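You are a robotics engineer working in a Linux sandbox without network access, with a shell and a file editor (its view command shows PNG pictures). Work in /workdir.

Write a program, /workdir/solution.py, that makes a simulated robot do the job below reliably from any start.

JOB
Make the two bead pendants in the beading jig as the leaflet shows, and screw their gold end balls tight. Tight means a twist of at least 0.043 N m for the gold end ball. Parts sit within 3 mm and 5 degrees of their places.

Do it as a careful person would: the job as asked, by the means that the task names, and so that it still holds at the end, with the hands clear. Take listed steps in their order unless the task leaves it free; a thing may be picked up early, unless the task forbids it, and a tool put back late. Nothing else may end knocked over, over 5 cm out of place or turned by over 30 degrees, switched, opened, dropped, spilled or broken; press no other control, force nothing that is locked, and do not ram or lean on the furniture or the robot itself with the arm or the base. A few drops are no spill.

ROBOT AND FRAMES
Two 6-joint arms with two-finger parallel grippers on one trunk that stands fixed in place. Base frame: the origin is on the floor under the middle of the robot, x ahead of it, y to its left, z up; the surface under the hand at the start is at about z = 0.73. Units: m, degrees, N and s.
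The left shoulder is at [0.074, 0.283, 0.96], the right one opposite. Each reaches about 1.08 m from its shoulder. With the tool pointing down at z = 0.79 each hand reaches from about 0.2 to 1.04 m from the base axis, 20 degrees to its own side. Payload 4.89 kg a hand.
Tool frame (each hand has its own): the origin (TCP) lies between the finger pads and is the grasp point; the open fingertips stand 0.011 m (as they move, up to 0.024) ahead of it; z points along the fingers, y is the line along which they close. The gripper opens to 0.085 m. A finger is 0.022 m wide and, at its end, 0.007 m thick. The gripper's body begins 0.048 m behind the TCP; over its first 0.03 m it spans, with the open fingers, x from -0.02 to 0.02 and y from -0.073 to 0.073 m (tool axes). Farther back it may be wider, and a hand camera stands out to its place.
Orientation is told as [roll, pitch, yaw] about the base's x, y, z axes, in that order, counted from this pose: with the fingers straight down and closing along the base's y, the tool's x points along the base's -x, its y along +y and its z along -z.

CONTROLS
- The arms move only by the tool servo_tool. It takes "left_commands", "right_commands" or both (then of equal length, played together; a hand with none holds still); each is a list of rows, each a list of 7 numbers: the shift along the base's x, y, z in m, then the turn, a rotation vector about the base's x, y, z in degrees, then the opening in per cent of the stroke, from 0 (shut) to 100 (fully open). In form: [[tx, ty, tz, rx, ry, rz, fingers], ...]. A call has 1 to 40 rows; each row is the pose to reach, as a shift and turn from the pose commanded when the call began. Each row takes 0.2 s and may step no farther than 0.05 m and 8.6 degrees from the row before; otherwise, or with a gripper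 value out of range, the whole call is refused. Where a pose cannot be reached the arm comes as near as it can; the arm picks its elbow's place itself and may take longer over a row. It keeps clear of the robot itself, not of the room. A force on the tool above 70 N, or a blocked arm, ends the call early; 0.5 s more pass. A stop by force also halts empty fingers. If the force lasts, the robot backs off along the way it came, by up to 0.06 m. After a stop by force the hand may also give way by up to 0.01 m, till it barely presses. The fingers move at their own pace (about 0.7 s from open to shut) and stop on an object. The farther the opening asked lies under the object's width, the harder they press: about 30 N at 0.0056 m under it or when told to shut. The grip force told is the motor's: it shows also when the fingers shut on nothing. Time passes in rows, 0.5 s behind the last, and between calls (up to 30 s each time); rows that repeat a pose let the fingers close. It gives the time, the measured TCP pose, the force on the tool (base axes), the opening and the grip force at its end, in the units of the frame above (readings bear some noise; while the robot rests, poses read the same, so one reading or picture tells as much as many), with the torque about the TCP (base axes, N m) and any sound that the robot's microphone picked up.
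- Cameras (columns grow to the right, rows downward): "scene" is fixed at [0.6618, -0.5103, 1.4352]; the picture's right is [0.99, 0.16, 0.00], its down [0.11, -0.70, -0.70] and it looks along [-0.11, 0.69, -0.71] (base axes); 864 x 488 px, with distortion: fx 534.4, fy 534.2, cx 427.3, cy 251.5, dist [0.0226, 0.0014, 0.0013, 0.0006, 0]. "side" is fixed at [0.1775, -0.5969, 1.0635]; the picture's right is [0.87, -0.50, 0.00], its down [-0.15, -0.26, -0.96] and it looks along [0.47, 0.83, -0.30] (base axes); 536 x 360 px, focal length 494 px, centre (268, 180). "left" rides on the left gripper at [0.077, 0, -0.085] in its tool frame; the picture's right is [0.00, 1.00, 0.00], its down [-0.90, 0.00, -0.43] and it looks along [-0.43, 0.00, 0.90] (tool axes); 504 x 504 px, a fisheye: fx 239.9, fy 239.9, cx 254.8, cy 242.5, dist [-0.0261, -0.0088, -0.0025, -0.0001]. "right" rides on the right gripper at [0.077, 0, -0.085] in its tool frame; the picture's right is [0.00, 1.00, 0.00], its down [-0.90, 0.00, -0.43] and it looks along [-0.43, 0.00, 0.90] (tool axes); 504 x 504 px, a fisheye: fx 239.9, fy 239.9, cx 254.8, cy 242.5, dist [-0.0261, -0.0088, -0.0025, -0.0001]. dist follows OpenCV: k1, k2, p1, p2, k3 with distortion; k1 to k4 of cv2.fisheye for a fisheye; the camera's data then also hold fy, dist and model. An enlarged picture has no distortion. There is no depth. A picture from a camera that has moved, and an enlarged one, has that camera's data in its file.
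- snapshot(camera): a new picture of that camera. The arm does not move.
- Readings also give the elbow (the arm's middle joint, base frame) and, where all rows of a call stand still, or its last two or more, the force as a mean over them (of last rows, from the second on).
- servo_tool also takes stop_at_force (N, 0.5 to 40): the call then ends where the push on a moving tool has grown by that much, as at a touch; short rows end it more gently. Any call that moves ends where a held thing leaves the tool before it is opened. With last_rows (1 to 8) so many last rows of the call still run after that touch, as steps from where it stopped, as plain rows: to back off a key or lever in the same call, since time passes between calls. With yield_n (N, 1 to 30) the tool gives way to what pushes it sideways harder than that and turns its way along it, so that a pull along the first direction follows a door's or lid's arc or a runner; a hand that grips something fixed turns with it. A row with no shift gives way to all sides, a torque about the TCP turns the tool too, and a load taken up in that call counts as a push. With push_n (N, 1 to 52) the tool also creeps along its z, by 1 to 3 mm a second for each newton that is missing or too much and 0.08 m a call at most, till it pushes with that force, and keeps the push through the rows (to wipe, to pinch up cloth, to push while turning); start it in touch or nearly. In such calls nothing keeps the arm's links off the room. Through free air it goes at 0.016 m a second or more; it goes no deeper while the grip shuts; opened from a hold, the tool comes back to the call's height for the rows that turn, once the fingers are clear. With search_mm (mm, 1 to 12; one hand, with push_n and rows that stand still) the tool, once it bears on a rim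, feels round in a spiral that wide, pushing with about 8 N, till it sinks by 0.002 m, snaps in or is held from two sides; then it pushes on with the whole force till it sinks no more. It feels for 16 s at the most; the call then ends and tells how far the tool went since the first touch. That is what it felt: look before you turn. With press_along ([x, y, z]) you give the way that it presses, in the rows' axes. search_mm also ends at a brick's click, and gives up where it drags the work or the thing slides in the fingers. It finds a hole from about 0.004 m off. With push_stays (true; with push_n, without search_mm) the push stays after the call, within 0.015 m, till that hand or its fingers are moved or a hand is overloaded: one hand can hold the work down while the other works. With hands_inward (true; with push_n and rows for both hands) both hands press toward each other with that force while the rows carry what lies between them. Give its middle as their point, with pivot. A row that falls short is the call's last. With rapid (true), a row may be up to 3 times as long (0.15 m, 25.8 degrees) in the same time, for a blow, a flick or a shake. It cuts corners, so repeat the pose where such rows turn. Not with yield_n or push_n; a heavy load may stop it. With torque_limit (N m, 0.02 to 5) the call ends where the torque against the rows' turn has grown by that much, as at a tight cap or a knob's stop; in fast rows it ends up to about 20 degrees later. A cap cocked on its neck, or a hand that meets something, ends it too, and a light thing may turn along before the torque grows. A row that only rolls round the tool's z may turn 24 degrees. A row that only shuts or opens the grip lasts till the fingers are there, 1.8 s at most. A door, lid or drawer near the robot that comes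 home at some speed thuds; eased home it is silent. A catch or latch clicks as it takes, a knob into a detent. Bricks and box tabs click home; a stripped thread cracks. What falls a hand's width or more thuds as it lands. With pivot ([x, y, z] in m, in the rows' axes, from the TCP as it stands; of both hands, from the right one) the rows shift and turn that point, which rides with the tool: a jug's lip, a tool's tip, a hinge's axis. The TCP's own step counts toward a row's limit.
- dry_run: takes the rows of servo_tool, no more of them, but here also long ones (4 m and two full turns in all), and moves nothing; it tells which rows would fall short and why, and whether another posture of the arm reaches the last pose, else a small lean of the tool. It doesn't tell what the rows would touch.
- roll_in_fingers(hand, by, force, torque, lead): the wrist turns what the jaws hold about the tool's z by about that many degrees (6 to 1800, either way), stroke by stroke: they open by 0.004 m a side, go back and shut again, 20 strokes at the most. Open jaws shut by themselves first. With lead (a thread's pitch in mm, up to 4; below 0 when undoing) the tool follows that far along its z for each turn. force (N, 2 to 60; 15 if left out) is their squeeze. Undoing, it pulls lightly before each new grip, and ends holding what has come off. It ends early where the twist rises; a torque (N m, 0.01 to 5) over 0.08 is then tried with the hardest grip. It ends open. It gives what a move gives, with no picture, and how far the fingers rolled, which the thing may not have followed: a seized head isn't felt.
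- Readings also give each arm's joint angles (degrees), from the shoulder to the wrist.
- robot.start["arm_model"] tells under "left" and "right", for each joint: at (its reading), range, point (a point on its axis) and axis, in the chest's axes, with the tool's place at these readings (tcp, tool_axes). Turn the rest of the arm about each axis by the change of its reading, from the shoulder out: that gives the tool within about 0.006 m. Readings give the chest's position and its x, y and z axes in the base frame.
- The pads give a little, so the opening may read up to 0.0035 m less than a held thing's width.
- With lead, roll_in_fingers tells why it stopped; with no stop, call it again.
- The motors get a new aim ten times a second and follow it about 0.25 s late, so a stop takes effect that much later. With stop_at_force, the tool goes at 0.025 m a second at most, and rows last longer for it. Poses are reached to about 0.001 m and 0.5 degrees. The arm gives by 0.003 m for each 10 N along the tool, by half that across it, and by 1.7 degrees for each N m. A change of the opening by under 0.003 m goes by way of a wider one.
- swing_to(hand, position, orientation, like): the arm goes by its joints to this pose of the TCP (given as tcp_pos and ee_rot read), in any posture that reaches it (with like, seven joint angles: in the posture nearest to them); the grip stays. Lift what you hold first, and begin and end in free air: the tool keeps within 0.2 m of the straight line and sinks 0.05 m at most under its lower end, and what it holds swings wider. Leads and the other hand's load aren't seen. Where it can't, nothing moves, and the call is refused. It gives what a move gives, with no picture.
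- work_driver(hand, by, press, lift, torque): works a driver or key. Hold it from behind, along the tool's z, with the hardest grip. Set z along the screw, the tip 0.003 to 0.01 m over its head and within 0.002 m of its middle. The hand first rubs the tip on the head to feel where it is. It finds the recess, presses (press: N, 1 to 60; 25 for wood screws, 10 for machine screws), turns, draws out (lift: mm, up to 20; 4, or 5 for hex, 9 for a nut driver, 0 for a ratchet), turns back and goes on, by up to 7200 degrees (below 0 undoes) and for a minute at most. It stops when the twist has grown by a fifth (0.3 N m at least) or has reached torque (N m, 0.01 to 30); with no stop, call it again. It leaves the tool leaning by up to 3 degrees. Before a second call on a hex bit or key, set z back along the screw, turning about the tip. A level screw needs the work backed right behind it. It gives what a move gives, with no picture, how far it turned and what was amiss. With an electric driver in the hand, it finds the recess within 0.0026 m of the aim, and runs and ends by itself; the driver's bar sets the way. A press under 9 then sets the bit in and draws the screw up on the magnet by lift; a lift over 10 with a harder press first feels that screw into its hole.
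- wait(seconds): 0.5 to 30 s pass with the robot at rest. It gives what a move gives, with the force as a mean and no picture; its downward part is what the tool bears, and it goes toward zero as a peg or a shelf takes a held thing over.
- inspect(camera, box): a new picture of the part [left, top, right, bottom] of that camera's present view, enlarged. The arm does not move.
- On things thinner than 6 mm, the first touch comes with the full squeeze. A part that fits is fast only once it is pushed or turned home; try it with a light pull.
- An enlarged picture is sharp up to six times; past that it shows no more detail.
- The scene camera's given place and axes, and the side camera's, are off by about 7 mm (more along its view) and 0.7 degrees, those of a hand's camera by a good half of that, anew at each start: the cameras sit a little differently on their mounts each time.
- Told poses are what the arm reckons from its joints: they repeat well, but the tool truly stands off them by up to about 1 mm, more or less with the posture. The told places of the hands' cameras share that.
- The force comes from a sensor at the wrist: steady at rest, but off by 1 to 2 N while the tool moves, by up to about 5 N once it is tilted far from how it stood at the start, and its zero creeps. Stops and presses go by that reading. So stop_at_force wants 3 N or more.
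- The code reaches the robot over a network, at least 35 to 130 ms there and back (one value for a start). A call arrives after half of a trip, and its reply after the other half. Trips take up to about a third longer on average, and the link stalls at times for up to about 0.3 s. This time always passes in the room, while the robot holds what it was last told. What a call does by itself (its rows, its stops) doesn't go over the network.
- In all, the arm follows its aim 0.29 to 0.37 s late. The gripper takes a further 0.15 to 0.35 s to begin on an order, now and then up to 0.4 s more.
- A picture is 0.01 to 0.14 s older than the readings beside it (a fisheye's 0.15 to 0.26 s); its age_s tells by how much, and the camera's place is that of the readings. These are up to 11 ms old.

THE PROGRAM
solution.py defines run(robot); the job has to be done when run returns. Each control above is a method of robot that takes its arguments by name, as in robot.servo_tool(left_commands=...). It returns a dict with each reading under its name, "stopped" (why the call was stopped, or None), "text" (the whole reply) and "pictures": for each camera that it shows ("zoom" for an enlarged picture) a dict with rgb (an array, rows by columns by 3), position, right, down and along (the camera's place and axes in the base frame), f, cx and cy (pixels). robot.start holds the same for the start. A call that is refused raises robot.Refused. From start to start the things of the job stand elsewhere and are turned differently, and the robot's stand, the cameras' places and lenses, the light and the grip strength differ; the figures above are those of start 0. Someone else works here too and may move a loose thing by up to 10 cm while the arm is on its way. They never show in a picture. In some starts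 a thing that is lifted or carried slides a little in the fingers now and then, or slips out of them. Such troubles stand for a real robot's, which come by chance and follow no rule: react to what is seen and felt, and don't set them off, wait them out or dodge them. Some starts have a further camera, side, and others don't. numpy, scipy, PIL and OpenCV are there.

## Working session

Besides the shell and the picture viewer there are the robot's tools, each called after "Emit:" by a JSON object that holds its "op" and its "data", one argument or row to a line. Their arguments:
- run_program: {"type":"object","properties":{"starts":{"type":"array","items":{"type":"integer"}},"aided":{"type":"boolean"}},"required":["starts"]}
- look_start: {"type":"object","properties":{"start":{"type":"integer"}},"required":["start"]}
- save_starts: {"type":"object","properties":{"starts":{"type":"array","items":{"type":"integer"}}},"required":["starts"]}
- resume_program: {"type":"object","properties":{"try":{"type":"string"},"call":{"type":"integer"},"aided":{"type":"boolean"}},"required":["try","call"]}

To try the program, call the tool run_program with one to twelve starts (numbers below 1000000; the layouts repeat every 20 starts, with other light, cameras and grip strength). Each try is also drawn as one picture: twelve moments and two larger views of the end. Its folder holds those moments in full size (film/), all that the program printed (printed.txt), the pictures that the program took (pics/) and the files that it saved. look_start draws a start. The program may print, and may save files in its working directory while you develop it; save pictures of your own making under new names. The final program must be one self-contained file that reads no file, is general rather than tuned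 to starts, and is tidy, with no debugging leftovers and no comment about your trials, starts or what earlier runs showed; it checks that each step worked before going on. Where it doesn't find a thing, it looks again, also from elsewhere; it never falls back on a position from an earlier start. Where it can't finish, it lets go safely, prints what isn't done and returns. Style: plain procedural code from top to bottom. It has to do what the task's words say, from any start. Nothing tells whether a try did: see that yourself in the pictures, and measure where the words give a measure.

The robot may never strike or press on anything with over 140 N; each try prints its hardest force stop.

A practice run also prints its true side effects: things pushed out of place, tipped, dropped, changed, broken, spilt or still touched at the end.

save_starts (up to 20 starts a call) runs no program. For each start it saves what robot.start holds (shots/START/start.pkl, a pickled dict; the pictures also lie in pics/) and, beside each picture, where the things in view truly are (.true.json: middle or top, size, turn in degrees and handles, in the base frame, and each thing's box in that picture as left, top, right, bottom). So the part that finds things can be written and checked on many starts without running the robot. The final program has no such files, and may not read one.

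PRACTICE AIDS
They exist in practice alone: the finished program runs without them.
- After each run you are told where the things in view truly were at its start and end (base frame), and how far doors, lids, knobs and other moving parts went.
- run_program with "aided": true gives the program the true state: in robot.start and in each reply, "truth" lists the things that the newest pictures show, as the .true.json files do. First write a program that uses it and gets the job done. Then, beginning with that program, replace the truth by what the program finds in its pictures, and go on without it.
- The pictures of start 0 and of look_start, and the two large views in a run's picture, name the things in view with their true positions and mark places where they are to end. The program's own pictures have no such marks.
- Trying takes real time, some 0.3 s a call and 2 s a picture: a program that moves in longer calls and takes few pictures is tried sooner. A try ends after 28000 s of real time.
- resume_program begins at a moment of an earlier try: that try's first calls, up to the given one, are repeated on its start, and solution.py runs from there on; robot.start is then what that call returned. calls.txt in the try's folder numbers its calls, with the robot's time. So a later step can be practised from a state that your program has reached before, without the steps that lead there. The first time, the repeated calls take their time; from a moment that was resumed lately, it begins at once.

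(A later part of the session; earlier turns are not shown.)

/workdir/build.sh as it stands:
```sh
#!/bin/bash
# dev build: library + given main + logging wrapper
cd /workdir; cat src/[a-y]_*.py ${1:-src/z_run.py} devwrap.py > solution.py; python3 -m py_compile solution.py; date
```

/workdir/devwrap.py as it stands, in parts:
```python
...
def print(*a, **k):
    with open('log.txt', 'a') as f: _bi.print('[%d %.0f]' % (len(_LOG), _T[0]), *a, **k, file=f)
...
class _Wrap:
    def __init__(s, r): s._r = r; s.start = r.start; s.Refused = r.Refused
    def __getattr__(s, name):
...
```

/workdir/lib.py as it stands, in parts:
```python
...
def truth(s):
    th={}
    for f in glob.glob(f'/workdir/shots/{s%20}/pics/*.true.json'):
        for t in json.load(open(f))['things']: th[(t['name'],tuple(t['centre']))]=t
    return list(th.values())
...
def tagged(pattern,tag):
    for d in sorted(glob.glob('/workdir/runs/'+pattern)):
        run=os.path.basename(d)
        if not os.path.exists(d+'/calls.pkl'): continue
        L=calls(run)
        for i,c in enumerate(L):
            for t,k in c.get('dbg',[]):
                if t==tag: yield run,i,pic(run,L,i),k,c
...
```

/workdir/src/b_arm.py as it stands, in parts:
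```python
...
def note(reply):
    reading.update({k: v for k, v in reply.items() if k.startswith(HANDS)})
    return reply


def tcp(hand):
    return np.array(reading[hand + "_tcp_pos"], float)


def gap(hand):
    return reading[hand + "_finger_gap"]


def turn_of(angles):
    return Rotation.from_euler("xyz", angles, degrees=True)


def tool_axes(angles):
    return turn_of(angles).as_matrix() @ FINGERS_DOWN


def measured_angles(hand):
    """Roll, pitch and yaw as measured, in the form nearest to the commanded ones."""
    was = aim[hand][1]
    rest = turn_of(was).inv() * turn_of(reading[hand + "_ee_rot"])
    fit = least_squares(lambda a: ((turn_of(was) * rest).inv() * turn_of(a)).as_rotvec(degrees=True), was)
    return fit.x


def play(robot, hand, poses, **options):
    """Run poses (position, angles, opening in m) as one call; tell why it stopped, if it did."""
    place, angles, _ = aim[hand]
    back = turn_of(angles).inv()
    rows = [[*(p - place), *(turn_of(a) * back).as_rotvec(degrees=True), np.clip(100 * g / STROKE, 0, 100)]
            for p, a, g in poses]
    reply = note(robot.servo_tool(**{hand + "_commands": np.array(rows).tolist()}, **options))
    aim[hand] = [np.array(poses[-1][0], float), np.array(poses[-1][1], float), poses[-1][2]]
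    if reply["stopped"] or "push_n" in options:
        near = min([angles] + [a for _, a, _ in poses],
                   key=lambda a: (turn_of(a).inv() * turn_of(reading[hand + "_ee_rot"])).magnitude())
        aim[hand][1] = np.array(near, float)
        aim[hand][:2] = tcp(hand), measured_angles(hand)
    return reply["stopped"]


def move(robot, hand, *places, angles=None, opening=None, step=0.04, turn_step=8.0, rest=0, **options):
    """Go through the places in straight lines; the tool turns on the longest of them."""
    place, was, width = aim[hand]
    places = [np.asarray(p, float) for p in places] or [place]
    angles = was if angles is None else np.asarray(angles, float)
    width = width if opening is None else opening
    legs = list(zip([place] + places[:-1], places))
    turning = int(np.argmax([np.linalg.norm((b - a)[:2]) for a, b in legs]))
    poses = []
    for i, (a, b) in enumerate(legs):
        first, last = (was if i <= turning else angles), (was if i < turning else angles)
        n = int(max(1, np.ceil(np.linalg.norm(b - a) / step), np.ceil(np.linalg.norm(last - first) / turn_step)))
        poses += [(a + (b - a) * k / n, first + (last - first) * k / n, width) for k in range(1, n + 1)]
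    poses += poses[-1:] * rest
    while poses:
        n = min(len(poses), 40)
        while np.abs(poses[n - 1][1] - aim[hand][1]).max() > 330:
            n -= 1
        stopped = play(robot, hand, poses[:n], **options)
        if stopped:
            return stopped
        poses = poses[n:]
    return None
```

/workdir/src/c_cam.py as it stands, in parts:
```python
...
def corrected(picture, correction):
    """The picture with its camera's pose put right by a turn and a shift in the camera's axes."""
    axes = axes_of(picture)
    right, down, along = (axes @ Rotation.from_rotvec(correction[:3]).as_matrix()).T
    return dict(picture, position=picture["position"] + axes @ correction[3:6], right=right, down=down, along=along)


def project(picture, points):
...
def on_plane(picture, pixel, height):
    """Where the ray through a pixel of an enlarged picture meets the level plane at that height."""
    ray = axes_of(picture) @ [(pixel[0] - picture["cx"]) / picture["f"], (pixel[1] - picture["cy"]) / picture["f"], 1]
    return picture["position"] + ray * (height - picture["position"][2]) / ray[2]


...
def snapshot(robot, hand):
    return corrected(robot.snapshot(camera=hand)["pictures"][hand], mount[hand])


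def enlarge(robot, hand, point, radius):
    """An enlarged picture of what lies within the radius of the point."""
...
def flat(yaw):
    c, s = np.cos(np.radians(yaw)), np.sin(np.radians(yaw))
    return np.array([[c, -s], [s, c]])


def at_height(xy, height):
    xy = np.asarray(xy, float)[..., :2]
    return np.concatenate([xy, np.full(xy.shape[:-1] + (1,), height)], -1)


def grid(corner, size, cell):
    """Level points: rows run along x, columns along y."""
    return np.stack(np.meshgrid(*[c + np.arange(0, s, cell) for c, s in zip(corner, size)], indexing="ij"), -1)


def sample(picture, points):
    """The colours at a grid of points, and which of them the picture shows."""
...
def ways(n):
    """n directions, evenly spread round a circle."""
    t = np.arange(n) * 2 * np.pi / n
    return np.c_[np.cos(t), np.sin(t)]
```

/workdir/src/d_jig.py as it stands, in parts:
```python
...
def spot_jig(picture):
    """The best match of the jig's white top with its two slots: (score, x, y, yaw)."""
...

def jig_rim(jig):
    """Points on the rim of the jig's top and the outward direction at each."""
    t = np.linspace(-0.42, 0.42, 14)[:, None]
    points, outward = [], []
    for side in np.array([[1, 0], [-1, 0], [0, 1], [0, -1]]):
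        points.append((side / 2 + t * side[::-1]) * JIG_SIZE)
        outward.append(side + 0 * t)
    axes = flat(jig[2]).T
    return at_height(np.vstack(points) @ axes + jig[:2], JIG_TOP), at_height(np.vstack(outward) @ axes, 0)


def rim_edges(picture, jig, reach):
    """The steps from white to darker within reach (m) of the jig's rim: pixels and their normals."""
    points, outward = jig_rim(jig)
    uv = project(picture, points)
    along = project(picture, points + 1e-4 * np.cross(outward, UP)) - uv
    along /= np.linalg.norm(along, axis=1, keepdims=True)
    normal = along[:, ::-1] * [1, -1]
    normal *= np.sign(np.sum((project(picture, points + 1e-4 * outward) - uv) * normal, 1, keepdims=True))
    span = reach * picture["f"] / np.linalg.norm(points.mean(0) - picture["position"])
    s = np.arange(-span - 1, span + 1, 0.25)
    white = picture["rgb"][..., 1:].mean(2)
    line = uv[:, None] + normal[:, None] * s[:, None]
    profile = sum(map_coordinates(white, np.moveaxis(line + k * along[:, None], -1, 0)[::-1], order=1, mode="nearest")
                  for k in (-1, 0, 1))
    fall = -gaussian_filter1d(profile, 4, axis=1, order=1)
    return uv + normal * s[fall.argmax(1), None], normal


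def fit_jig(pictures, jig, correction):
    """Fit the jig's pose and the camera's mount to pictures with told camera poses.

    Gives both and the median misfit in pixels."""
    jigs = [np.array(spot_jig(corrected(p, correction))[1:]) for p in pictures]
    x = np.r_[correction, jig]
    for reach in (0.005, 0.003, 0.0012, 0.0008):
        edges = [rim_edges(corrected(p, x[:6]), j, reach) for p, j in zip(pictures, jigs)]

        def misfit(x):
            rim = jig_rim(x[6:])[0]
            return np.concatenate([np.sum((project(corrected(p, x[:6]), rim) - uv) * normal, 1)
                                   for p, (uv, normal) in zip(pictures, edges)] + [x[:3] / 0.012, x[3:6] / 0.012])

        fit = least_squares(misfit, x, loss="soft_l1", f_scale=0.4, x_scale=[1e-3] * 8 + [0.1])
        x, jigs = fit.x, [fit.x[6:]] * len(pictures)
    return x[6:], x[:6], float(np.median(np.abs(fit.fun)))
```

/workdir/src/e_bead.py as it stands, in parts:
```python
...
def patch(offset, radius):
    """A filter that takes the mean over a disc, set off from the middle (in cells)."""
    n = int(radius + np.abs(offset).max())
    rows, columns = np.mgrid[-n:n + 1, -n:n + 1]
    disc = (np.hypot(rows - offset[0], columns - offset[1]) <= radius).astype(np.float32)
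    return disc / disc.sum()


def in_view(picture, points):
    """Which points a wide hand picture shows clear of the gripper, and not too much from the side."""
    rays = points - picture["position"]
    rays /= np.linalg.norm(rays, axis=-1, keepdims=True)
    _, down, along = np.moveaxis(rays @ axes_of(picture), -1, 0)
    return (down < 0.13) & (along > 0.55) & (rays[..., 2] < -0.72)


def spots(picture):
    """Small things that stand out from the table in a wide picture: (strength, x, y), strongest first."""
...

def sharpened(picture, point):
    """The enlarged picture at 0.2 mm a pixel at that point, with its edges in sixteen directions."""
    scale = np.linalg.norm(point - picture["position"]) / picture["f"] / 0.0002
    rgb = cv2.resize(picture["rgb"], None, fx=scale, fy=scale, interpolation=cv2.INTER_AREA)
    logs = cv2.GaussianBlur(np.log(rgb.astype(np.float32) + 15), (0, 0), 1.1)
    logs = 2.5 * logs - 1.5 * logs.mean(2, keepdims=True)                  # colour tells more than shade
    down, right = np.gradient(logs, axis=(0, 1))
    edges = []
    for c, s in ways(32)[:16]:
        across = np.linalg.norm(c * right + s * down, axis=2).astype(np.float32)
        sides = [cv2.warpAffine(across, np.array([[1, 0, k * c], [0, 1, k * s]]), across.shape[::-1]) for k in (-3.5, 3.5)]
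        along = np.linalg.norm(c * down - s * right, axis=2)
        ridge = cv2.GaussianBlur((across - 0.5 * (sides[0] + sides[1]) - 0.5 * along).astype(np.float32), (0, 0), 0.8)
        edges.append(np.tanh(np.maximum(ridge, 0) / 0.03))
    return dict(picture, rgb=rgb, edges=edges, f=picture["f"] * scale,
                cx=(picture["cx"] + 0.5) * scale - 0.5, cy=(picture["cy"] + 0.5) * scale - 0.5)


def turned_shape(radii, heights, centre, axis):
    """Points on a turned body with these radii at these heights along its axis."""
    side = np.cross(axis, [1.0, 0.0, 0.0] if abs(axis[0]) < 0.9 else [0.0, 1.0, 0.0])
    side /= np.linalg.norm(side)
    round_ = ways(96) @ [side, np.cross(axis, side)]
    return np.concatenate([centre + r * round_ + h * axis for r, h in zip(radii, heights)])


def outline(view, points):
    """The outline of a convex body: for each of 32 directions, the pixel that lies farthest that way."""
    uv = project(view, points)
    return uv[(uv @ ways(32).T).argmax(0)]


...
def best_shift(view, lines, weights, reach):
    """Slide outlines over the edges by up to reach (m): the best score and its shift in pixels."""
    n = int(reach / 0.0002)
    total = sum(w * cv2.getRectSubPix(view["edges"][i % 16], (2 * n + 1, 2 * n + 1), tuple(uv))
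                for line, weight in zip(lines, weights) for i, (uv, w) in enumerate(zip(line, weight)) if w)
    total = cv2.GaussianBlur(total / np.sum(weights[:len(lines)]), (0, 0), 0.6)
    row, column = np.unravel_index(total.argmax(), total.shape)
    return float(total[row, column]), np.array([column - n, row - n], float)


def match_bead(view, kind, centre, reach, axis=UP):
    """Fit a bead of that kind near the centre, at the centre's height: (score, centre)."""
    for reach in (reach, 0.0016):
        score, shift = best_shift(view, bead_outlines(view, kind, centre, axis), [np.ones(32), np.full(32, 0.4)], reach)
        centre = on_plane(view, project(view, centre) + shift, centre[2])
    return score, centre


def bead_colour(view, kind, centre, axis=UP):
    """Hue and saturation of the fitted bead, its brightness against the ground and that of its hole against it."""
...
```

```bash
cd /workdir && python3 - <<'E'
import pickle
S=pickle.load(open('shots/0/start.pkl','rb'))
m=S['arm_model']; print(m.keys()); print(m['left'] if not isinstance(m['left'],dict) else {k:v for k,v in m['left'].items()})
E
cat > src/a_head.py <<'E'
"""Make the two bead pendants in the beading jig and screw their gold end balls tight."""
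import cv2
import numpy as np
from scipy.ndimage import gaussian_filter1d, map_coordinates, maximum_filter
from scipy.optimize import least_squares
from scipy.spatial.transform import Rotation

# ---------------------------------------------------------------- the parts (m)

TABLE = 0.73
JIG_TOP = TABLE + 0.030
JIG_SIZE = (0.032, 0.116)        # the white top: across, along
JIG_BASE = (0.062, 0.152)
SLOT = 0.036                     # from the jig's middle to each slot
BLOCK_TOP = TABLE + 0.023
BLOCK_SIZE = (0.044, 0.096)
BLOCK_HOLE = 0.024               # from the findings block's middle to each hole
EYE = 0.015                      # a pendant bar from below: eye, flange, rod
FLANGE = 0.003
FLANGE_RADIUS = 0.008
ROD = 0.072
ROD_TOP = JIG_TOP + FLANGE + ROD
BORE = 0.0026                    # radius of a bead's hole
LEAD = 0.0007                    # the end ball's thread
TIGHT = 0.08                     # N m: the 0.043 asked for, and room for the wrist sensor's noise

# kind -> radius, height, rounding of the flank, range of hue in degrees
BEADS = {"silver": (0.0069, 0.010, 0.40, None), "black": (0.0073, 0.013, 0.23, None),
         "teal": (0.0079, 0.014, 0.37, (145, 200)), "blue": (0.0089, 0.018, 0.45, (205, 252)),
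         "orange": (0.0094, 0.016, 0.50, (12, 60)), "cream": (0.0105, 0.018, 0.54, None),
         "red": (0.0112, 0.019, 0.48, (-20, 14)), "gold": (0.0068, 0.014, 0.42, (22, 62)),
         "green": (0.0094, 0.016, 0.50, (75, 145)), "purple": (0.0079, 0.014, 0.37, (252, 320))}

# the leaflet's steps in order: (pendant as seen from the jig's red stripe, part)
STEPS = [("left", "bar"), ("right", "bar"),
         ("left", "silver"), ("right", "black"), ("left", "teal"), ("right", "orange"),
         ("left", "cream"), ("right", "red"), ("left", "teal"), ("right", "blue"), ("left", "silver"),
         ("left", "gold"), ("right", "gold")]

# ---------------------------------------------------------------- the robot

HANDS = ("left", "right")
SHOULDER = {"left": np.array([0.06, 0.42]), "right": np.array([0.06, -0.42])}
PARK = {"left": (0.42, 0.40), "right": (0.40, -0.45)}
REACH = 0.85
FINGERS_DOWN = np.diag([-1.0, 1.0, -1.0])
UP = np.array([0.0, 0.0, 1.0])
STROKE = 0.0852
TIP = 0.024                      # the nearly shut fingertips stand this far ahead of the TCP
BEAD_GRIP = TABLE + TIP + 0.002  # heights of the TCP
BAR_GRIP = BLOCK_TOP + 0.060
TRAVEL = ROD_TOP + TIP + 0.022
BAR_TRAVEL = ROD_TOP + 0.09
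SURVEY = TABLE + 0.23

reading = {}                     # the newest readings
aim = {}                         # hand -> commanded [position, (roll, pitch, yaw), opening]
lens = {}                        # hand -> the hand camera's data in the tool frame
mount = {}                       # hand -> correction of the camera's told pose (turn, shift)
jig = {}                         # hand -> the jig's (x, y, yaw) as that hand sees it
block = []                       # the findings block's x, y, yaw
loose = []                       # the parts seen on the table and in the block
pendant = {}                     # side -> the parts in place
E
python3 - <<'E'
s=open('/workdir/src/b_arm.py').read()
a=s.index('def measured_angles'); b=s.index('def move(')
s=s[:a]+'''def play(robot, hand, poses, **options):
    """Run poses (position, angles, opening in m) as one call; tell why it stopped, if it did."""
    place, angles, _ = aim[hand]
    back = turn_of(angles).inv()
    rows = [[*(p - place), *(turn_of(a) * back).as_rotvec(degrees=True), np.clip(100 * g / STROKE, 0, 100)]
            for p, a, g in poses]
    stopped = note(robot.servo_tool(**{hand + "_commands": np.array(rows).tolist()}, **options))["stopped"]
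    path = np.array([np.r_[p, a] for p, a, _ in [aim[hand]] + poses])
    end = path[-1]
    if stopped:                  # the commanded pose stays on the path, as far along as the tool got
        path = np.concatenate([np.linspace(a, b, 100) for a, b in zip(path, path[1:])])
        turned = (turn_of(path[:, 3:]).inv() * turn_of(reading[hand + "_ee_rot"])).magnitude()
        end = path[np.hypot(np.linalg.norm(path[:, :3] - tcp(hand), axis=1), 0.05 * turned).argmin()]
    aim[hand] = [end[:3], end[3:], poses[-1][2]]
    return stopped


'''+s[b:]
s+='''

def go(robot, hand, place, angles=(0, 0, 0), opening=None, over=TRAVEL):
    """Go to a place in free air, above the pendants, and come to rest there."""
    over = max(over, min(aim[hand][0][2], place[2]))
    way = [at_height(aim[hand][0], over)] * int(aim[hand][0][2] < over) + [at_height(place, max(over, place[2]))]
    stopped = move(robot, hand, *way, *[place] * int(place[2] < over), angles=angles, opening=opening, rest=2)
    if not stopped:              # keep the reckoning of the commanded pose in step with the readings
        off = tcp(hand) - aim[hand][0]
        turned = (reading[hand + "_ee_rot"] - aim[hand][1] + 180) % 360 - 180
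        share = 1.0 if np.linalg.norm(off) > 0.002 or np.abs(turned).max() > 1 else 0.25
        aim[hand][:2] = aim[hand][0] + share * off, aim[hand][1] + share * turned
    return stopped


def lower(robot, hand, place, step=0.005, force=5):
    """Go to the place gently; tell whether the tool met something on the way."""
    return bool(move(robot, hand, place, step=step, stop_at_force=force))


def grip(robot, hand, opening):
    move(robot, hand, opening=opening)


def in_tool(hand, point):
    return (point - tcp(hand)) @ tool_axes(reading[hand + "_ee_rot"])


def in_room(hand, point):
    return tcp(hand) + tool_axes(reading[hand + "_ee_rot"]) @ point


def within_reach(hand, xy):
    out = np.asarray(xy[:2]) - SHOULDER[hand]
    return SHOULDER[hand] + out * min(1.0, REACH / np.linalg.norm(out))
'''
open('/workdir/src/b_arm.py','w').write(s)
s=open('/workdir/src/d_jig.py').read()
s=s.replace('def jig_rim(jig)','def jig_rim(pose)').replace('flat(jig[2]).T','flat(pose[2]).T').replace('axes + jig[:2]','axes + pose[:2]')
s=s.replace('def rim_edges(picture, jig, reach)','def rim_edges(picture, pose, reach)').replace('jig_rim(jig)','jig_rim(pose)')
s=s.replace('def fit_jig(pictures, jig, correction)','def fit_jig(pictures, pose)').replace('''    jigs = [np.array(spot_jig(corrected(p, correction))[1:]) for p in pictures]
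    x = np.r_[correction, jig]
''','''    poses = [np.array(spot_jig(p)[1:]) for p in pictures]
    x = np.r_[np.zeros(6), pose]
''').replace('zip(pictures, jigs)','zip(pictures, poses)').replace('x, jigs = fit.x','x, poses = fit.x')
s+='''

def calibrate(robot, hand):
    """Find the jig, then measure it and the mount of this hand's camera from several sides."""
    mount[hand] = np.zeros(6)
    places = [j[:2] for j in jig.values()] + [(0.64, 0.12), (0.60, -0.02), (0.60, 0.26), (0.50, 0.10), (0.72, 0.05)]
    for place in places:
        go(robot, hand, at_height(within_reach(hand, place), SURVEY + 0.02), opening=STROKE)
        score, *pose = spot_jig(snapshot(robot, hand))
        if score < 0.7:
            continue
        pictures = []
        for dx, dy, rise, yaw in [(0.02, 0, 0.20, 0), (0, -0.02, 0.125, -70), (-0.01, -0.045, 0.125, 0),
                                  (-0.01, 0.045, 0.125, 0), (0, 0.02, 0.125, 70)]:
            go(robot, hand, at_height(within_reach(hand, np.add(pose[:2], [dx, dy])), JIG_TOP + rise), (0, 0, yaw))
            pictures.append(enlarge(robot, hand, at_height(pose, JIG_TOP), 0.08))
        pose, correction, misfit = fit_jig(pictures, pose)
        print("calibrate", hand, score, pose, np.degrees(correction[:3]), correction[3:] * 1000, misfit)  # dev
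        if misfit < 0.9:
            jig[hand], mount[hand] = pose, correction
            return
    raise RuntimeError("the beading jig was not found")


def slot_of(hand, side):
    return jig[hand][:2] + flat(jig[hand][2]) @ [0, SLOT if side == "left" else -SLOT]


def outside(pose, size, xy):
    """How far a place lies outside a rectangle."""
    return np.linalg.norm(np.maximum(np.abs((np.asarray(xy[:2]) - pose[:2]) @ flat(pose[2])) - np.divide(size, 2), 0))
'''
open('/workdir/src/d_jig.py','w').write(s)
s=open('/workdir/src/e_bead.py').read()
s=s.replace('''def sharpened(picture, point):
    """The enlarged picture at 0.2 mm a pixel at that point, with its edges in sixteen directions."""
    scale = np.linalg.norm(point - picture["position"]) / picture["f"] / 0.0002
''','''def sharpened(picture, point, pixel=0.0002):
    """The enlarged picture at so many m a pixel at that point, with its edges in sixteen directions."""
    scale = np.linalg.norm(point - picture["position"]) / picture["f"] / pixel
''').replace('edges=edges, f=','edges=edges, pixel=pixel, f=').replace('int(reach / 0.0002)','int(reach / view["pixel"])')
s+='''

def colour_fits(kind, hue, saturation, brightness, hole):
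    if kind == "black":
        return brightness < 0.65 and saturation < 0.55
    if kind == "silver":
        return brightness > 0.65 and saturation < 0.6 and hole < 0.8
    if kind == "cream":
        return brightness > 0.8 and saturation < 0.55 and hole < 0.8
    low, high = BEADS[kind][3]
    return (hue - low) % 360 < high - low and saturation > 0.3 and (hole > 0.7) == (kind == "gold")


def name_bead(view, xy, reach):
    """The bead that stands near that place in an enlarged picture, or None."""
    found = []
    for kind, (_, height, _, _) in BEADS.items():
        score, centre = match_bead(view, kind, at_height(xy, TABLE + height / 2), reach)
        if score > 0.52 and colour_fits(kind, *bead_colour(view, kind, centre)):
            found.append(dict(kind=kind, centre=centre, axis=UP, score=score))
    return max(found, key=lambda part: part["score"], default=None)
'''
open('/workdir/src/e_bead.py','w').write(s)
E
cat > src/f_bar.py <<'E'


# ---------------------------------------------------------------- finding pendant bars

def flange_spots(picture):
    """Colourless discs on wood in a wide picture: (strength, x, y), strongest first."""
    cell = 0.0015
    points = at_height(grid(picture["position"][:2] - 0.39, (0.78, 0.78), cell), BLOCK_TOP + FLANGE)
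    colours = sample(picture, points)[0] + 10
    warmth = np.log(colours[..., 0] / colours[..., 2])
    around = np.sort([cv2.filter2D(warmth, -1, patch(0.014 / cell * way, 0.003 / cell)) for way in ways(12)], axis=0)
    score = around[2] - cv2.filter2D(warmth, -1, patch((0, 0), 0.0065 / cell))
    peaks = (score == maximum_filter(score, 15)) & (score > 0.15) & in_view(picture, points)
    return sorted(((float(s), *p[:2]) for s, p in zip(score[peaks], points[peaks])), reverse=True)


def match_flange(view, centre, reach):
    """Fit the upper face of a bar's flange near the centre, at the centre's height: (score, centre)."""
    for reach in (reach, 0.0016):
        lines = [outline(view, turned_shape([FLANGE_RADIUS - 0.0002], [0], centre, UP))]
        score, shift = best_shift(view, lines, [np.ones(32)], reach)
        centre = on_plane(view, project(view, centre) + shift, centre[2])
    return score, centre


def edge_along(view, start, end):
    """How clearly the picture shows an edge from one point to another."""
    a, b = project(view, [start, end])
    direction = int(round(np.arctan2(b[0] - a[0], a[1] - b[1]) / np.pi * 16)) % 16
    return map_coordinates(view["edges"][direction], np.linspace(a, b, 30).T[::-1], order=1).mean()


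def match_block(view, flange):
    """Fit the findings block's top, given a flange over one of its holes: (score, (x, y, yaw))."""
    corners = np.array([[1, 1], [1, -1], [-1, -1], [-1, 1], [1, 1]]) * BLOCK_SIZE / 2
    view = dict(view, edges=[cv2.GaussianBlur(maximum_filter(e, 5), (0, 0), 1.5) for e in view["edges"]])
    best = (0.0, None)
    for yaw in np.arange(-180, 180, 0.5):
        middle = flange[:2] + flat(yaw) @ [0, BLOCK_HOLE]
        rim = at_height(middle + corners @ flat(yaw).T, BLOCK_TOP)
        score = np.mean([edge_along(view, a, b) for a, b in zip(rim, rim[1:])])
        if score > best[0]:
            best = (score, np.r_[middle, (yaw + 90) % 180 - 90])
    return best


def name_bar(robot, hand, xy):
    """The bar that stands in the findings block near that place, or None. Its eye lies along the block."""
    point = at_height(xy, BLOCK_TOP + FLANGE)
    view = sharpened(enlarge(robot, hand, point, 0.085), point, 0.00035)
    score, centre = match_flange(view, point, 0.012)
    wood, pose = match_block(view, centre)
    dbg("bar", xy=xy); print("name_bar", xy, score, centre, wood, pose)  # dev
    if score < 0.5 or wood < 0.35:
        return None
    block[:] = pose
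    return dict(kind="bar", centre=centre, axis=UP, yaw=pose[2], score=score)
E
cat > src/g_look.py <<'E'


# ---------------------------------------------------------------- looking for parts

def apart(a, b):
    return np.linalg.norm(np.subtract(a[:2], b[:2]))


def remember(part):
    if part:
        loose[:] = [other for other in loose if apart(other["centre"], part["centre"]) > 0.01] + [part]
    return part


def forget(part):
    loose[:] = [other for other in loose if other is not part]


def examine(robot, hand, xy):
    point = at_height(xy, TABLE + 0.008)
    part = name_bead(sharpened(enlarge(robot, hand, point, 0.036), point), xy, 0.016)
    dbg("bead", xy=xy, part=part)  # dev
    return remember(part)


def look_around(robot, hand, place, bars, depth):
    """From above that place, examine the so many likeliest spots that hold no known part."""
    go(robot, hand, at_height(within_reach(hand, place), SURVEY), opening=STROKE)
    picture = snapshot(robot, hand)
    dbg("survey")  # dev

    def unknown(xy):
        return (outside(jig[hand], JIG_BASE, xy) > 0.004 and abs(xy[1] - jig[hand][1]) < 0.47
                and all(apart(xy, part["centre"]) > 0.018 for part in loose))

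    if bars:
        for _, *xy in [s for s in flange_spots(picture) if unknown(s[1:])][:depth // 4]:
            if sum(part["kind"] == "bar" for part in loose) < bars:
                remember(name_bar(robot, hand, xy))
    for strength, *xy in [s for s in spots(picture) if unknown(s[1:])
                          and not (block and outside(block, BLOCK_SIZE, s[1:]) < 0.004)][:depth]:
        if strength > 2.5 / depth and unknown(xy):
            part = examine(robot, hand, xy)
            if part: print("  spot", round(strength, 2), part["kind"], part["centre"], round(part["score"], 2))  # dev


def take_turn(robot, hand):
    """Make room for this hand, and measure the jig with it if that has not been done."""
    for other in HANDS:
        if other != hand and apart(aim[other][0], PARK[other]) > 0.01:
            go(robot, other, at_height(PARK[other], SURVEY + 0.04), opening=STROKE, over=SURVEY)
    if hand not in jig:
        calibrate(robot, hand)
    return hand


def hand_for(xy):
    reaches = [apart(xy, SHOULDER[hand]) for hand in HANDS]
    return "left" if reaches[0] < max(REACH, reaches[1]) else "right"


def search(robot, kinds, first=()):
    """Look over the table, ever more closely, till parts of all these kinds are known."""
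    def missing():
        return [k for k in kinds if sum(part["kind"] == k for part in loose) < kinds.count(k)]

    middle = jig["left"][:2]
    rounds = [(list(first), 10),
              (middle + np.array([(0.03, 0.16), (0.03, -0.14), (-0.11, -0.14), (-0.11, 0.16)]), 10),
              (middle + np.array([(-0.04, 0.27), (-0.2, 0.2), (-0.2, -0.05), (-0.2, -0.3), (0.0, -0.3), (0.06, 0.0)]), 24)]
    for places, depth in rounds:
        for place in places:
            if not missing():
                return
            hand = take_turn(robot, "left" if place[1] > middle[1] - 0.25 else "right")
            look_around(robot, hand, place, kinds.count("bar") if "bar" in missing() else 0, depth)


def stand_over(robot, kind):
    """Bring a hand above a loose part of that kind and make sure that it is still there: (hand, part)."""
    last = []
    for _ in range(6):
        search(robot, [kind], last)
        part = max((p for p in loose if p["kind"] == kind), key=lambda p: p["score"], default=None)
        if part is None:
            break
        xy = part["centre"][:2]
        hand = take_turn(robot, hand_for(xy))
        yaw = part["yaw"] if kind == "bar" else free_yaw(hand, part)
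        go(robot, hand, at_height(xy, TRAVEL), (0, 0, yaw), opening_for(kind))
        forget(part)
        part = remember(name_bar(robot, hand, xy)) if kind == "bar" else examine(robot, hand, xy)
        if part and part["kind"] == kind:
            return hand, part
        print("NOT THERE", kind, xy, part)  # dev
        last = [xy]
    raise RuntimeError("no %s was found" % called(kind))


def called(kind):
    return {"bar": "pendant bar", "gold": "gold end ball"}.get(kind, kind + " bead")
E
cat > src/h_pick.py <<'E'


# ---------------------------------------------------------------- picking up

def opening_for(kind):
    return 0.016 if kind == "bar" else 2 * BEADS[kind][0] + 0.012


def holds(hand, kind):
    width = 0.004 if kind == "bar" else 2 * BEADS[kind][0]
    return max(width - 0.0035, 0.0015) < gap(hand) < width + 0.002


def obstacles(hand, part):
    """What stands around the part, as rows of x, y, radius and top."""
    rows = [(*p["centre"][:2], 0.002, BLOCK_TOP + FLANGE + ROD) if p["kind"] == "bar" else
            (*p["centre"][:2], BEADS[p["kind"]][0], TABLE + 0.02) for p in loose if p is not part]
    for side, parts in pendant.items():
        rows += [(*slot_of(hand, side), 0.012, ROD_TOP - 0.01)]
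        rows += [(*slot_of(hand, side), 0.007, ROD_TOP + 0.009 * ("gold" in parts))]
    for pose, size, top in [(jig[hand], JIG_BASE, TABLE + 0.012), (jig[hand], JIG_SIZE, JIG_TOP),
                            (block, BLOCK_SIZE, BLOCK_TOP)]:
        if len(pose):
            rim = ways(120) / np.abs(ways(120)).max(1, keepdims=True) * size / 2
            rows += [(*xy, 0.0, top) for xy in rim @ flat(pose[2]).T + pose[:2]]
    return np.array(rows)


def clearance(things, place, angles, opening):
    """How far the gripper, with its TCP at the place, stays from the things."""
    boxes = [(0.0, 0.012, opening / 2 + 0.014, -TIP),        # middle x, half x, half y, begins so far behind the TCP
             (0.0, 0.020, opening / 2 + 0.034, 0.014), (0.0, 0.020, 0.070, 0.040),
             (0.070, 0.031, 0.016, 0.084), (-0.044, 0.014, 0.018, 0.080), (0.0, 0.039, 0.039, 0.096)]
    least = 1.0
    for share in np.linspace(0, 1, 8):
        points = np.c_[things[:, :2], TABLE + share * (things[:, 3] - TABLE)]
        x, y, z = ((points - place) @ tool_axes(angles)).T
        for middle, half_x, half_y, behind in boxes:
            beside = np.hypot(np.maximum(np.abs(x - middle) - half_x, 0), np.maximum(np.abs(y) - half_y, 0))
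            least = min(least, np.maximum(beside - things[:, 2], 2 * (z + behind)).min())
    return least


def free_yaw(hand, part):
    """The least turn of the gripper that leaves it room to grasp the bead."""
    things, place = obstacles(hand, part), at_height(part["centre"], BEAD_GRIP)
    return max(range(-100, 101, 10), key=lambda yaw: min(
        clearance(things, place, (0, 0, yaw), opening_for(part["kind"])), 0.008) - abs(yaw) * 2e-5)


def pick_up(robot, kind):
    """Grasp a part of that kind and lift it: (hand, where it sits in the tool, where it stood), or None."""
    hand, part = stand_over(robot, kind)
    if kind == "bar":
        place = at_height(part["centre"], BAR_GRIP)
        go(robot, hand, at_height(place, BAR_GRIP + 0.045), (0, 0, part["yaw"]), over=BAR_GRIP + 0.045)
    else:
        place = at_height(part["centre"], BEAD_GRIP)
        print("  yaw", aim[hand][1][2], "room", clearance(obstacles(hand, part), place, aim[hand][1], aim[hand][2]))  # dev
        blocked = lower(robot, hand, at_height(place, BEAD_GRIP + 0.04))
        seen = examine(robot, hand, place)
        if blocked or not seen or seen["kind"] != kind:
            print("LOW LOOK FAILED", blocked, seen)  # dev
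            forget(part)
            return None
        print("  low look", (seen["centre"] - part["centre"]) * 1000, seen["score"])  # dev
        part, place = seen, at_height(seen["centre"], BEAD_GRIP)
        move(robot, hand, at_height(place, BEAD_GRIP + 0.025))
    if lower(robot, hand, place) and tcp(hand)[2] > place[2] + 0.002:
        print("BLOCKED", tcp(hand))  # dev
        return None
    grip(robot, hand, 0)
    forget(part)
    if not holds(hand, kind):
        print("EMPTY", gap(hand))  # dev
        grip(robot, hand, opening_for(kind))
        return None
    seat = in_tool(hand, part["centre"]) * [1, 0, 1]
    look_in_hand(robot, hand, kind, seat)  # dev
    move(robot, hand, aim[hand][0] + 0.02 * UP, step=0.008)
    return hand, seat, part


def look_in_hand(robot, hand, kind, seat):
    """Where the held part is now, in the tool frame, and its lean about the closing line; None if it isn't seen."""
    point = in_room(hand, seat)
    view = sharpened(enlarge(robot, hand, point, 0.022), point)
    if kind == "bar":
        score, centre, lean = *match_flange(view, point, 0.008), 0
    else:
        line = tool_axes(reading[hand + "_ee_rot"])[:, 1]
        fits = [(*match_bead(view, kind, point, 0.006, Rotation.from_rotvec(lean * line, degrees=True).apply(UP)), lean)
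                for lean in range(-40, 41, 5)]
        score, centre, lean = max(fits, key=lambda fit: fit[0] - 0.002 * abs(fit[2]))
    dbg("held", kind=kind, seat=seat); print("  in hand", kind, round(score, 2), (in_tool(hand, centre) - seat) * 1000, lean, "seat", seat * 1000, "gap", gap(hand), true_in_hand(robot, hand))  # dev
    return (in_tool(hand, centre), lean) if score > 0.35 else None
E
cat > src/i_place.py <<'E'


# ---------------------------------------------------------------- putting in place

def carry(robot, hand, kind, seat, point, yaw):
    """Bring the held part to the point; give its seat in the tool as seen there, or None if it has slid or gone."""
    angles = (0, 0, yaw)
    stopped = go(robot, hand, point - tool_axes(angles) @ seat, angles, over=BAR_TRAVEL if kind == "bar" else TRAVEL)
    if stopped or not holds(hand, kind):
        print("LOST", kind, stopped, gap(hand), tcp(hand))  # dev
        return None
    seen = look_in_hand(robot, hand, kind, seat)
    if seen is None or apart(seen[0], seat) > 0.0025 or abs(seen[1]) > 10:
        print("SLID", kind, seen)  # dev
        return None
    return seen[0]


def put_down(robot, hand, kind, seat, part):
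    """Set what the hand holds back where it stood."""
    angles = (0, 0, part.get("yaw", 0) if kind == "bar" else free_yaw(hand, part))
    place = part["centre"] - tool_axes(angles) @ seat
    go(robot, hand, place + 0.03 * UP, angles, over=BAR_TRAVEL if kind == "bar" else TRAVEL)
    lower(robot, hand, place - 0.001 * UP, step=0.003)
    grip(robot, hand, opening_for(kind))
    remember(part)


def set_bar(robot, hand, seat, side):
    """Stand the held bar in its slot, eye first."""
    home = at_height(slot_of(hand, side), JIG_TOP + FLANGE)
    for dx, turn in [(0, 0), (0.0012, 0), (-0.0012, 0), (0, 10), (0, -10)]:
        yaw = jig[hand][2] + turn
        now = carry(robot, hand, "bar", seat, home + (EYE + 0.006) * UP, yaw)
        if now is None:
            return False
        place = home - tool_axes((0, 0, yaw)) @ (now + [dx, 0, 0])
        move(robot, hand, place + (EYE + 0.003) * UP)
        lower(robot, hand, place - 0.003 * UP, step=0.002)
        print("  bar stop", (tcp(hand) - place) * 1000, reading[hand + "_contact_force"])  # dev
        if tcp(hand)[2] < place[2] + 0.003:
            grip(robot, hand, opening_for("bar"))
            move(robot, hand, at_height(aim[hand][0], TRAVEL), rest=1)
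            score, centre = match_flange(sharpened(enlarge(robot, hand, home, 0.03), home), home, 0.006)
            dbg("set"); print("  bar set", score, (centre - home) * 1000)  # dev
            return score > 0.35 and apart(centre, home) < 0.003
    return False


def over_rod(robot, hand, kind, seat, side, yaw, nudge):
    """Hold the bead just above the rod's tip: the TCP's place at which its underside is level with the tip."""
    tip = at_height(slot_of(hand, side), ROD_TOP + BEADS[kind][1] / 2)
    now = carry(robot, hand, kind, seat, tip + 0.008 * UP, yaw)
    if now is None:
        return None
    place = tip - tool_axes((0, 0, yaw)) @ (now + [*nudge, 0])
    move(robot, hand, place + 0.003 * UP)
    return place


NUDGES = [(0, 0), (0, 0), (0.0015, 0), (-0.0015, 0), (0, 0.0015), (0, -0.0015)]


def thread_bead(robot, hand, seat, side, kind):
    """Slide the held bead down the rod till it rests on the ones before."""
    free = ROD - sum(BEADS[k][1] for k in pendant[side][1:])
    for nudge in NUDGES:
        place = over_rod(robot, hand, kind, seat, side, jig[hand][2], nudge)
        if place is None:
            return False
        if lower(robot, hand, place - 0.008 * UP, step=0.002):
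            print("MISSED", (tcp(hand) - place) * 1000, reading[hand + "_contact_force"])  # dev
            continue
        lower(robot, hand, place - (free - 0.003) * UP, force=8) or lower(robot, hand, place - (free + 0.003) * UP, 0.0015, 4)
        print("  bead stop", (tcp(hand) - place + free * UP) * 1000, reading[hand + "_contact_force"], gap(hand))  # dev
        grip(robot, hand, opening_for(kind))
        move(robot, hand, at_height(aim[hand][0], TRAVEL), rest=1)
        home = at_height(slot_of(hand, side), ROD_TOP - free + BEADS[kind][1] / 2)
        view = sharpened(enlarge(robot, hand, home, 0.03), home)
        score, centre = match_bead(view, kind, home, 0.005)
        dbg("threaded", kind=kind, home=home); print("  threaded", score, (centre - home) * 1000, bead_colour(view, kind, centre))  # dev
        return True
    return False


def twist(robot, hand):
    """The torque against tightening that the wrist feels at rest."""
    return np.mean([note(robot.wait(seconds=0.5))[hand + "_torque"][2] for _ in range(3)])


def screw_ball(robot, hand, seat, side):
    """Screw the held ball on, stroke by stroke, till it is tight."""
    turn = 155                   # either way from the middle of the wrist's range
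    go(robot, hand, at_height(slot_of(hand, side), TRAVEL))
    middle = reading[hand + "_joint angles"][-1]
    place = over_rod(robot, hand, "gold", seat, side, middle + turn, (0, 0))
    if place is None:
        return False
    zero = twist(robot, hand)
    lower(robot, hand, place - 0.005 * UP, step=0.001, force=4)
    print("  ball touch", (tcp(hand) - place) * 1000, reading[hand + "_contact_force"])  # dev
    turns = 0.0
    for stroke in range(12):
        axis = at_height(slot_of(hand, side), aim[hand][0][2])
        if stroke:
            grip(robot, hand, opening_for("gold") - 0.004)
            move(robot, hand, axis, angles=(0, 0, middle + turn), turn_step=23)
            zero = twist(robot, hand)
            grip(robot, hand, 0)
        if not holds(hand, "gold"):
            print("BALL GONE")  # dev
            return False
        off = (aim[hand][0] - axis)[:2]
        poses = [(at_height(axis[:2] + flat(-by) @ off, axis[2] - LEAD * by / 360), (0, 0, middle + turn - by), 0)
                 for by in np.linspace(0, 2 * turn - 20, 16)[1:]]
        stopped = play(robot, hand, poses, torque_limit=0.06)
        turns += (middle + turn - aim[hand][1][2]) / 360
        felt = twist(robot, hand) - zero
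        print("  stroke", stroke, round(turns, 2), felt, zero, tcp(hand), reading[hand + "_contact_force"], gap(hand), true_in_hand(robot, hand))  # dev
        while 0.025 < felt < TIGHT and aim[hand][1][2] > middle - turn:
            move(robot, hand, angles=aim[hand][1] - [0, 0, 6])
            felt = twist(robot, hand) - zero
            print("    more", felt)  # dev
        if felt >= TIGHT:
            move(robot, hand, angles=aim[hand][1] + [0, 0, 8])
            grip(robot, hand, opening_for("gold"))
            move(robot, hand, at_height(aim[hand][0], TRAVEL))
            return True
    return False


def add_part(robot, side, kind):
    """Fetch a part and put it in its place; begin anew if it slides in the fingers or gets away."""
    for _ in range(6):
        held = pick_up(robot, kind)
        if held is None:
            continue
        hand, seat, part = held
        if kind == "bar":
            done = set_bar(robot, hand, seat, side)
        elif kind == "gold":
            done = screw_ball(robot, hand, seat, side)
        else:
            done = thread_bead(robot, hand, seat, side, kind)
        if done:
            pendant.setdefault(side, []).append(kind)
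            return
        if holds(hand, kind):
            put_down(robot, hand, kind, seat, part)
        else:
            look_around(robot, hand, tcp(hand), kind == "bar", 10)
            print("TRUTH", [(t["name"], t["centre"], t["tilt"]) for t in robot.truth if kind in t["name"]])  # dev
    raise RuntimeError("the %s could not be put in place" % called(kind))
E
cat > src/z_run.py <<'E'


# ---------------------------------------------------------------- the job

def run(robot):
    note(robot.start)
    for memory in (jig, block, loose, pendant):
        memory.clear()
    for hand in HANDS:
        aim[hand] = [tcp(hand), np.array(reading[hand + "_ee_rot"], float), gap(hand)]
        picture, axes = robot.start["pictures"][hand], tool_axes(reading[hand + "_ee_rot"])
        lens[hand] = dict(picture, position=in_tool(hand, picture["position"]),
                          **{k: picture[k] @ axes for k in ("right", "down", "along")})
        mount[hand] = np.zeros(6)  # dev
    steps = list(STEPS)
    try:
        take_turn(robot, "left")
        search(robot, [kind for _, kind in steps] + ["green", "purple"])
        while steps:
            print("STEP", steps[0])  # dev
            add_part(robot, *steps[0])
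            steps.pop(0)
        print("Both pendants are made and their end balls are tight.")
    except (RuntimeError, robot.Refused) as trouble:
        print("Stopped: %s. Not done: %s." % (trouble, ", ".join("%s (%s)" % (called(k), s) for s, k in steps)))
    for hand in HANDS:
        go(robot, hand, at_height(PARK[hand], SURVEY + 0.04), opening=STROKE, over=SURVEY)
E
cat >> devwrap.py <<'E'
def true_in_hand(robot, hand):
    T = getattr(robot, 'truth', None)
    if not T: return ''
    T = [t for t in T if t['name'][-4:] in ('bead', 'ball', ' bar')]
    if not T: return ''
    t = min(T, key=lambda t: np.linalg.norm(t['centre'] - in_room(hand, np.array([0, 0, 0.02]))))
    return 'TRUE %s %s tilt %s yaw %s' % (t['name'][:6], np.round(in_tool(hand, np.array(t['centre'])) * 1000, 1), t.get('tilt'), t.get('yaw'))
E
sed -i 's/^    def __init__(s, r): s._r = r;/    def __init__(s, r): s.truth = []; s._r = r;/' devwrap.py
./build.sh; cat > t.py <<'E'
from lib import *
def dbg(*a,**k): pass
import time
for run,i,p,k,c in tagged('010_*','block'):
    for t in k['t']:
        c0=at_height(t['centre'],0.756); t0=time.time(); v=sharpened(p,c0,0.00035)
        s,cc=match_flange(v,c0+[0.004,0.003,0],0.012); w,pose=match_block(v,cc)
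        print(run,round(s,2),(cc-c0)*1000,round(w,2),pose,t['yaw']+90,time.time()-t0)
for run,i,p,k,c in tagged('010_*','survey'):
    T=[t for t in truth(int(run[9:])) if t['name'][-4:]==' bar' and in_view(p,at_height(t['centre'],0.756))]
    S=flange_spots(p)
    print(run,i,len(T),[(round(s[0],2),'BAR' if any(apart(s[1:],t['centre'])<0.008 for t in T) else '') for s in S[:6]])
E
python3 t.py
```

```text
dict_keys(['left', 'right'])
{'at': [-5.67, -12.12, 0.0, 119.17, 107.14, 90.01, -5.69], 'range': [[-170.0, 170.0], [-95.0, 112.0], [0.0, 0.0], [2.0, 164.0], [-66.0, 273.0], [-170.0, 170.0], [-175.0, 175.0]], 'point': [[0.06, 0.42, 0.0], [0.0736, 0.2827, 0.0], [0.0736, 0.2827, 0.0], [-0.0281, 0.4042, 0.4155], [0.3449, 0.4413, 0.3006], [0.3574, 0.3149, 0.3006], [0.4571, 0.3248, 0.2007]], 'axis': [[0.0, 0.0, -1.0], [-0.0988, 0.9951, 0.0], [0.0, 0.0, 0.0], [-0.0988, 0.9951, 0.0], [0.0988, -0.9951, 0.0], [0.9951, 0.0988, 0.0015], [-0.0014, -0.0002, 1.0]], 'slides': [False, False, False, False, False, False, False], 'tcp': [0.4573, 0.3248, 0.0587], 'tool_axes': [[-1.0, 0.0003, -0.0014], [0.0003, 1.0, 0.0002], [0.0014, 0.0002, -1.0]]}
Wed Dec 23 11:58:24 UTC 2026
010_start13 0.9 [1.5267 0.1303 0.    ] 0.94 [ 0.64    0.2656 26.    ] 25.0 0.37984561920166016
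010_start13 0.9 [ 1.3951 -0.0357  0.    ] 0.94 [ 0.6399  0.2655 26.    ] 25.0 0.3628246784210205
010_start14 0.92 [0.244  0.0115 0.    ] 0.9 [  0.8046   0.2567 -13.5   ] -14.0 0.3584887981414795
010_start14 0.91 [0.3439 0.3713 0.    ] 0.9 [  0.8047   0.2568 -13.    ] -14.0 0.3679831027984619
010_start19 0.91 [ 1.4115 -0.9805  0.    ] 0.93 [ 0.7398  0.247  -1.5   ] -2.0 0.39588141441345215
010_start19 0.89 [ 1.0609 -0.7329  0.    ] 0.92 [ 0.7397  0.2473 -1.5   ] -2.0 0.35558176040649414
010_start3 0.9 [0.4346 0.4299 0.    ] 0.93 [ 0.572   0.2477 34.5   ] 35.0 0.3474094867706299
010_start3 0.91 [ 0.5683 -0.0281  0.    ] 0.93 [ 0.572   0.2478 34.5   ] 35.0 0.3692920207977295
010_start5 0.91 [-0.0299 -0.0466  0.    ] 0.95 [ 0.5698  0.3802 -7.5   ] -8.0 0.3724985122680664
010_start5 0.88 [0.7511 0.6736 0.    ] 0.96 [ 0.5701  0.3804 -8.    ] -8.0 0.36086010932922363
010_start7 0.88 [ 0.124  -0.9985  0.    ] 0.91 [ 0.6236  0.3018 37.    ] 37.0 0.3662831783294678
010_start7 0.9 [-0.1702 -0.036   0.    ] 0.91 [ 0.6234  0.3021 37.    ] 37.0 0.37376856803894043
010_start13 15 0 [(0.79, ''), (0.6, ''), (0.4, ''), (0.33, ''), (0.19, '')]
010_start13 18 0 [(0.74, ''), (0.47, ''), (0.3, ''), (0.25, '')]
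010_start13 37 2 [(1.03, ''), (0.69, ''), (0.58, ''), (0.47, 'BAR'), (0.45, 'BAR'), (0.21, '')]
010_start13 40 2 [(0.97, ''), (0.59, ''), (0.49, 'BAR'), (0.46, 'BAR'), (0.35, ''), (0.32, '')]
010_start14 15 0 [(0.75, ''), (0.63, ''), (0.41, ''), (0.24, ''), (0.24, ''), (0.22, '')]
010_start14 18 0 [(0.59, ''), (0.18, '')]
010_start14 43 2 [(1.01, ''), (0.71, ''), (0.53, ''), (0.5, 'BAR'), (0.48, 'BAR'), (0.25, '')]
010_start14 46 0 [(1.04, ''), (0.43, ''), (0.17, '')]
010_start19 15 1 [(0.62, ''), (0.42, 'BAR'), (0.35, ''), (0.35, ''), (0.18, ''), (0.18, '')]
010_start19 18 0 [(0.77, ''), (0.38, ''), (0.37, '')]
010_start19 41 2 [(0.96, ''), (0.56, 'BAR'), (0.46, ''), (0.44, 'BAR'), (0.41, ''), (0.4, '')]
010_start19 44 2 [(0.79, ''), (0.48, 'BAR'), (0.48, 'BAR'), (0.42, ''), (0.19, ''), (0.16, '')]
010_start3 15 1 [(0.7, ''), (0.38, 'BAR'), (0.32, ''), (0.31, ''), (0.3, ''), (0.22, '')]
010_start3 18 0 [(1.46, ''), (0.76, '')]
010_start3 43 2 [(0.55, ''), (0.46, 'BAR'), (0.43, ''), (0.43, 'BAR'), (0.36, ''), (0.35, '')]
010_start3 46 2 [(0.5, ''), (0.48, 'BAR'), (0.46, 'BAR')]
010_start5 15 0 [(0.81, ''), (0.25, ''), (0.21, ''), (0.21, ''), (0.19, ''), (0.19, '')]
010_start5 18 0 [(0.17, '')]
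010_start5 45 2 [(0.98, ''), (0.63, ''), (0.47, ''), (0.46, 'BAR'), (0.46, 'BAR'), (0.24, '')]
010_start5 48 2 [(0.93, ''), (0.53, ''), (0.51, 'BAR'), (0.49, 'BAR'), (0.24, ''), (0.23, '')]
010_start7 15 0 [(0.93, ''), (0.79, ''), (0.54, ''), (0.28, ''), (0.22, ''), (0.18, '')]
010_start7 18 0 [(0.77, ''), (0.39, ''), (0.26, ''), (0.21, '')]
010_start7 47 2 [(0.66, ''), (0.62, ''), (0.58, 'BAR'), (0.58, 'BAR'), (0.23, ''), (0.23, '')]
010_start7 50 2 [(0.59, 'BAR'), (0.58, ''), (0.52, 'BAR'), (0.39, ''), (0.27, ''), (0.22, '')]
```

```bash
cd /workdir && python3 - <<'E'
def sub(f,a,b):
    s=open(f).read(); assert a in s,(f,a); open(f,'w').write(s.replace(a,b))
sub('src/f_bar.py','''    around = np.sort([cv2.filter2D(warmth''','''    tint = np.log(colours.max(2) / colours.min(2))
    around = np.sort([cv2.filter2D(warmth''')
sub('src/f_bar.py','around[2] - cv2.filter2D(warmth,','around[2] - cv2.filter2D(tint,')
sub('src/f_bar.py','score < 0.5 or wood < 0.35','score < 0.6 or wood < 0.5')
sub('src/g_look.py','[:depth // 4]','[:depth // 2]')
sub('src/g_look.py','''def search(robot, kinds, first=()):
    """Look over the table, ever more closely, till parts of all these kinds are known."""''','''def search(robot, kinds, first=(), least=0):
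    """Look over the table, ever more closely and from at least so many places, till all these parts are known."""''')
sub('src/g_look.py','''            if not missing():
                return
''','''            if not missing() and least <= 0:
                return
            least -= 1
''')
sub('src/z_run.py','[kind for _, kind in steps] + ["green", "purple"])','[kind for _, kind in steps], least=4)')
E
./build.sh; python3 t.py | tail -24 | cut -c1-120
```

```text
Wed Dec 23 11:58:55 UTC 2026
010_start13 15 0 [(0.4, ''), (0.33, '')]
010_start13 18 0 [(0.3, ''), (0.25, '')]
010_start13 37 2 [(0.47, 'BAR'), (0.45, 'BAR'), (0.21, ''), (0.16, '')]
010_start13 40 2 [(0.49, 'BAR'), (0.46, 'BAR'), (0.35, '')]
010_start14 15 0 [(0.41, ''), (0.24, ''), (0.24, ''), (0.22, '')]
010_start14 18 0 []
010_start14 43 2 [(0.5, 'BAR'), (0.48, 'BAR'), (0.25, ''), (0.25, ''), (0.23, ''), (0.17, '')]
010_start14 46 0 [(0.22, '')]
010_start19 15 1 [(0.42, 'BAR'), (0.35, ''), (0.35, ''), (0.18, ''), (0.18, ''), (0.16, '')]
010_start19 18 0 [(0.38, ''), (0.37, ''), (0.19, '')]
010_start19 41 2 [(0.56, 'BAR'), (0.44, 'BAR'), (0.41, ''), (0.4, ''), (0.32, ''), (0.27, '')]
010_start19 44 2 [(0.48, 'BAR'), (0.48, 'BAR'), (0.21, ''), (0.19, '')]
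010_start3 15 1 [(0.38, 'BAR'), (0.32, ''), (0.31, ''), (0.3, ''), (0.22, '')]
010_start3 18 0 []
010_start3 43 2 [(0.46, 'BAR'), (0.43, 'BAR'), (0.36, ''), (0.35, ''), (0.28, '')]
010_start3 46 2 [(0.48, 'BAR'), (0.46, 'BAR')]
010_start5 15 0 [(0.25, ''), (0.21, ''), (0.21, ''), (0.19, '')]
010_start5 18 0 []
010_start5 45 2 [(0.46, 'BAR'), (0.46, 'BAR'), (0.24, ''), (0.22, ''), (0.22, ''), (0.17, '')]
010_start5 48 2 [(0.51, 'BAR'), (0.48, 'BAR'), (0.24, ''), (0.22, '')]
010_start7 15 0 [(0.27, ''), (0.18, ''), (0.17, ''), (0.16, ''), (0.15, '')]
010_start7 18 0 [(0.39, ''), (0.26, '')]
010_start7 47 2 [(0.58, 'BAR'), (0.58, 'BAR'), (0.23, ''), (0.22, '')]
010_start7 50 2 [(0.59, 'BAR'), (0.52, 'BAR'), (0.27, '')]
```

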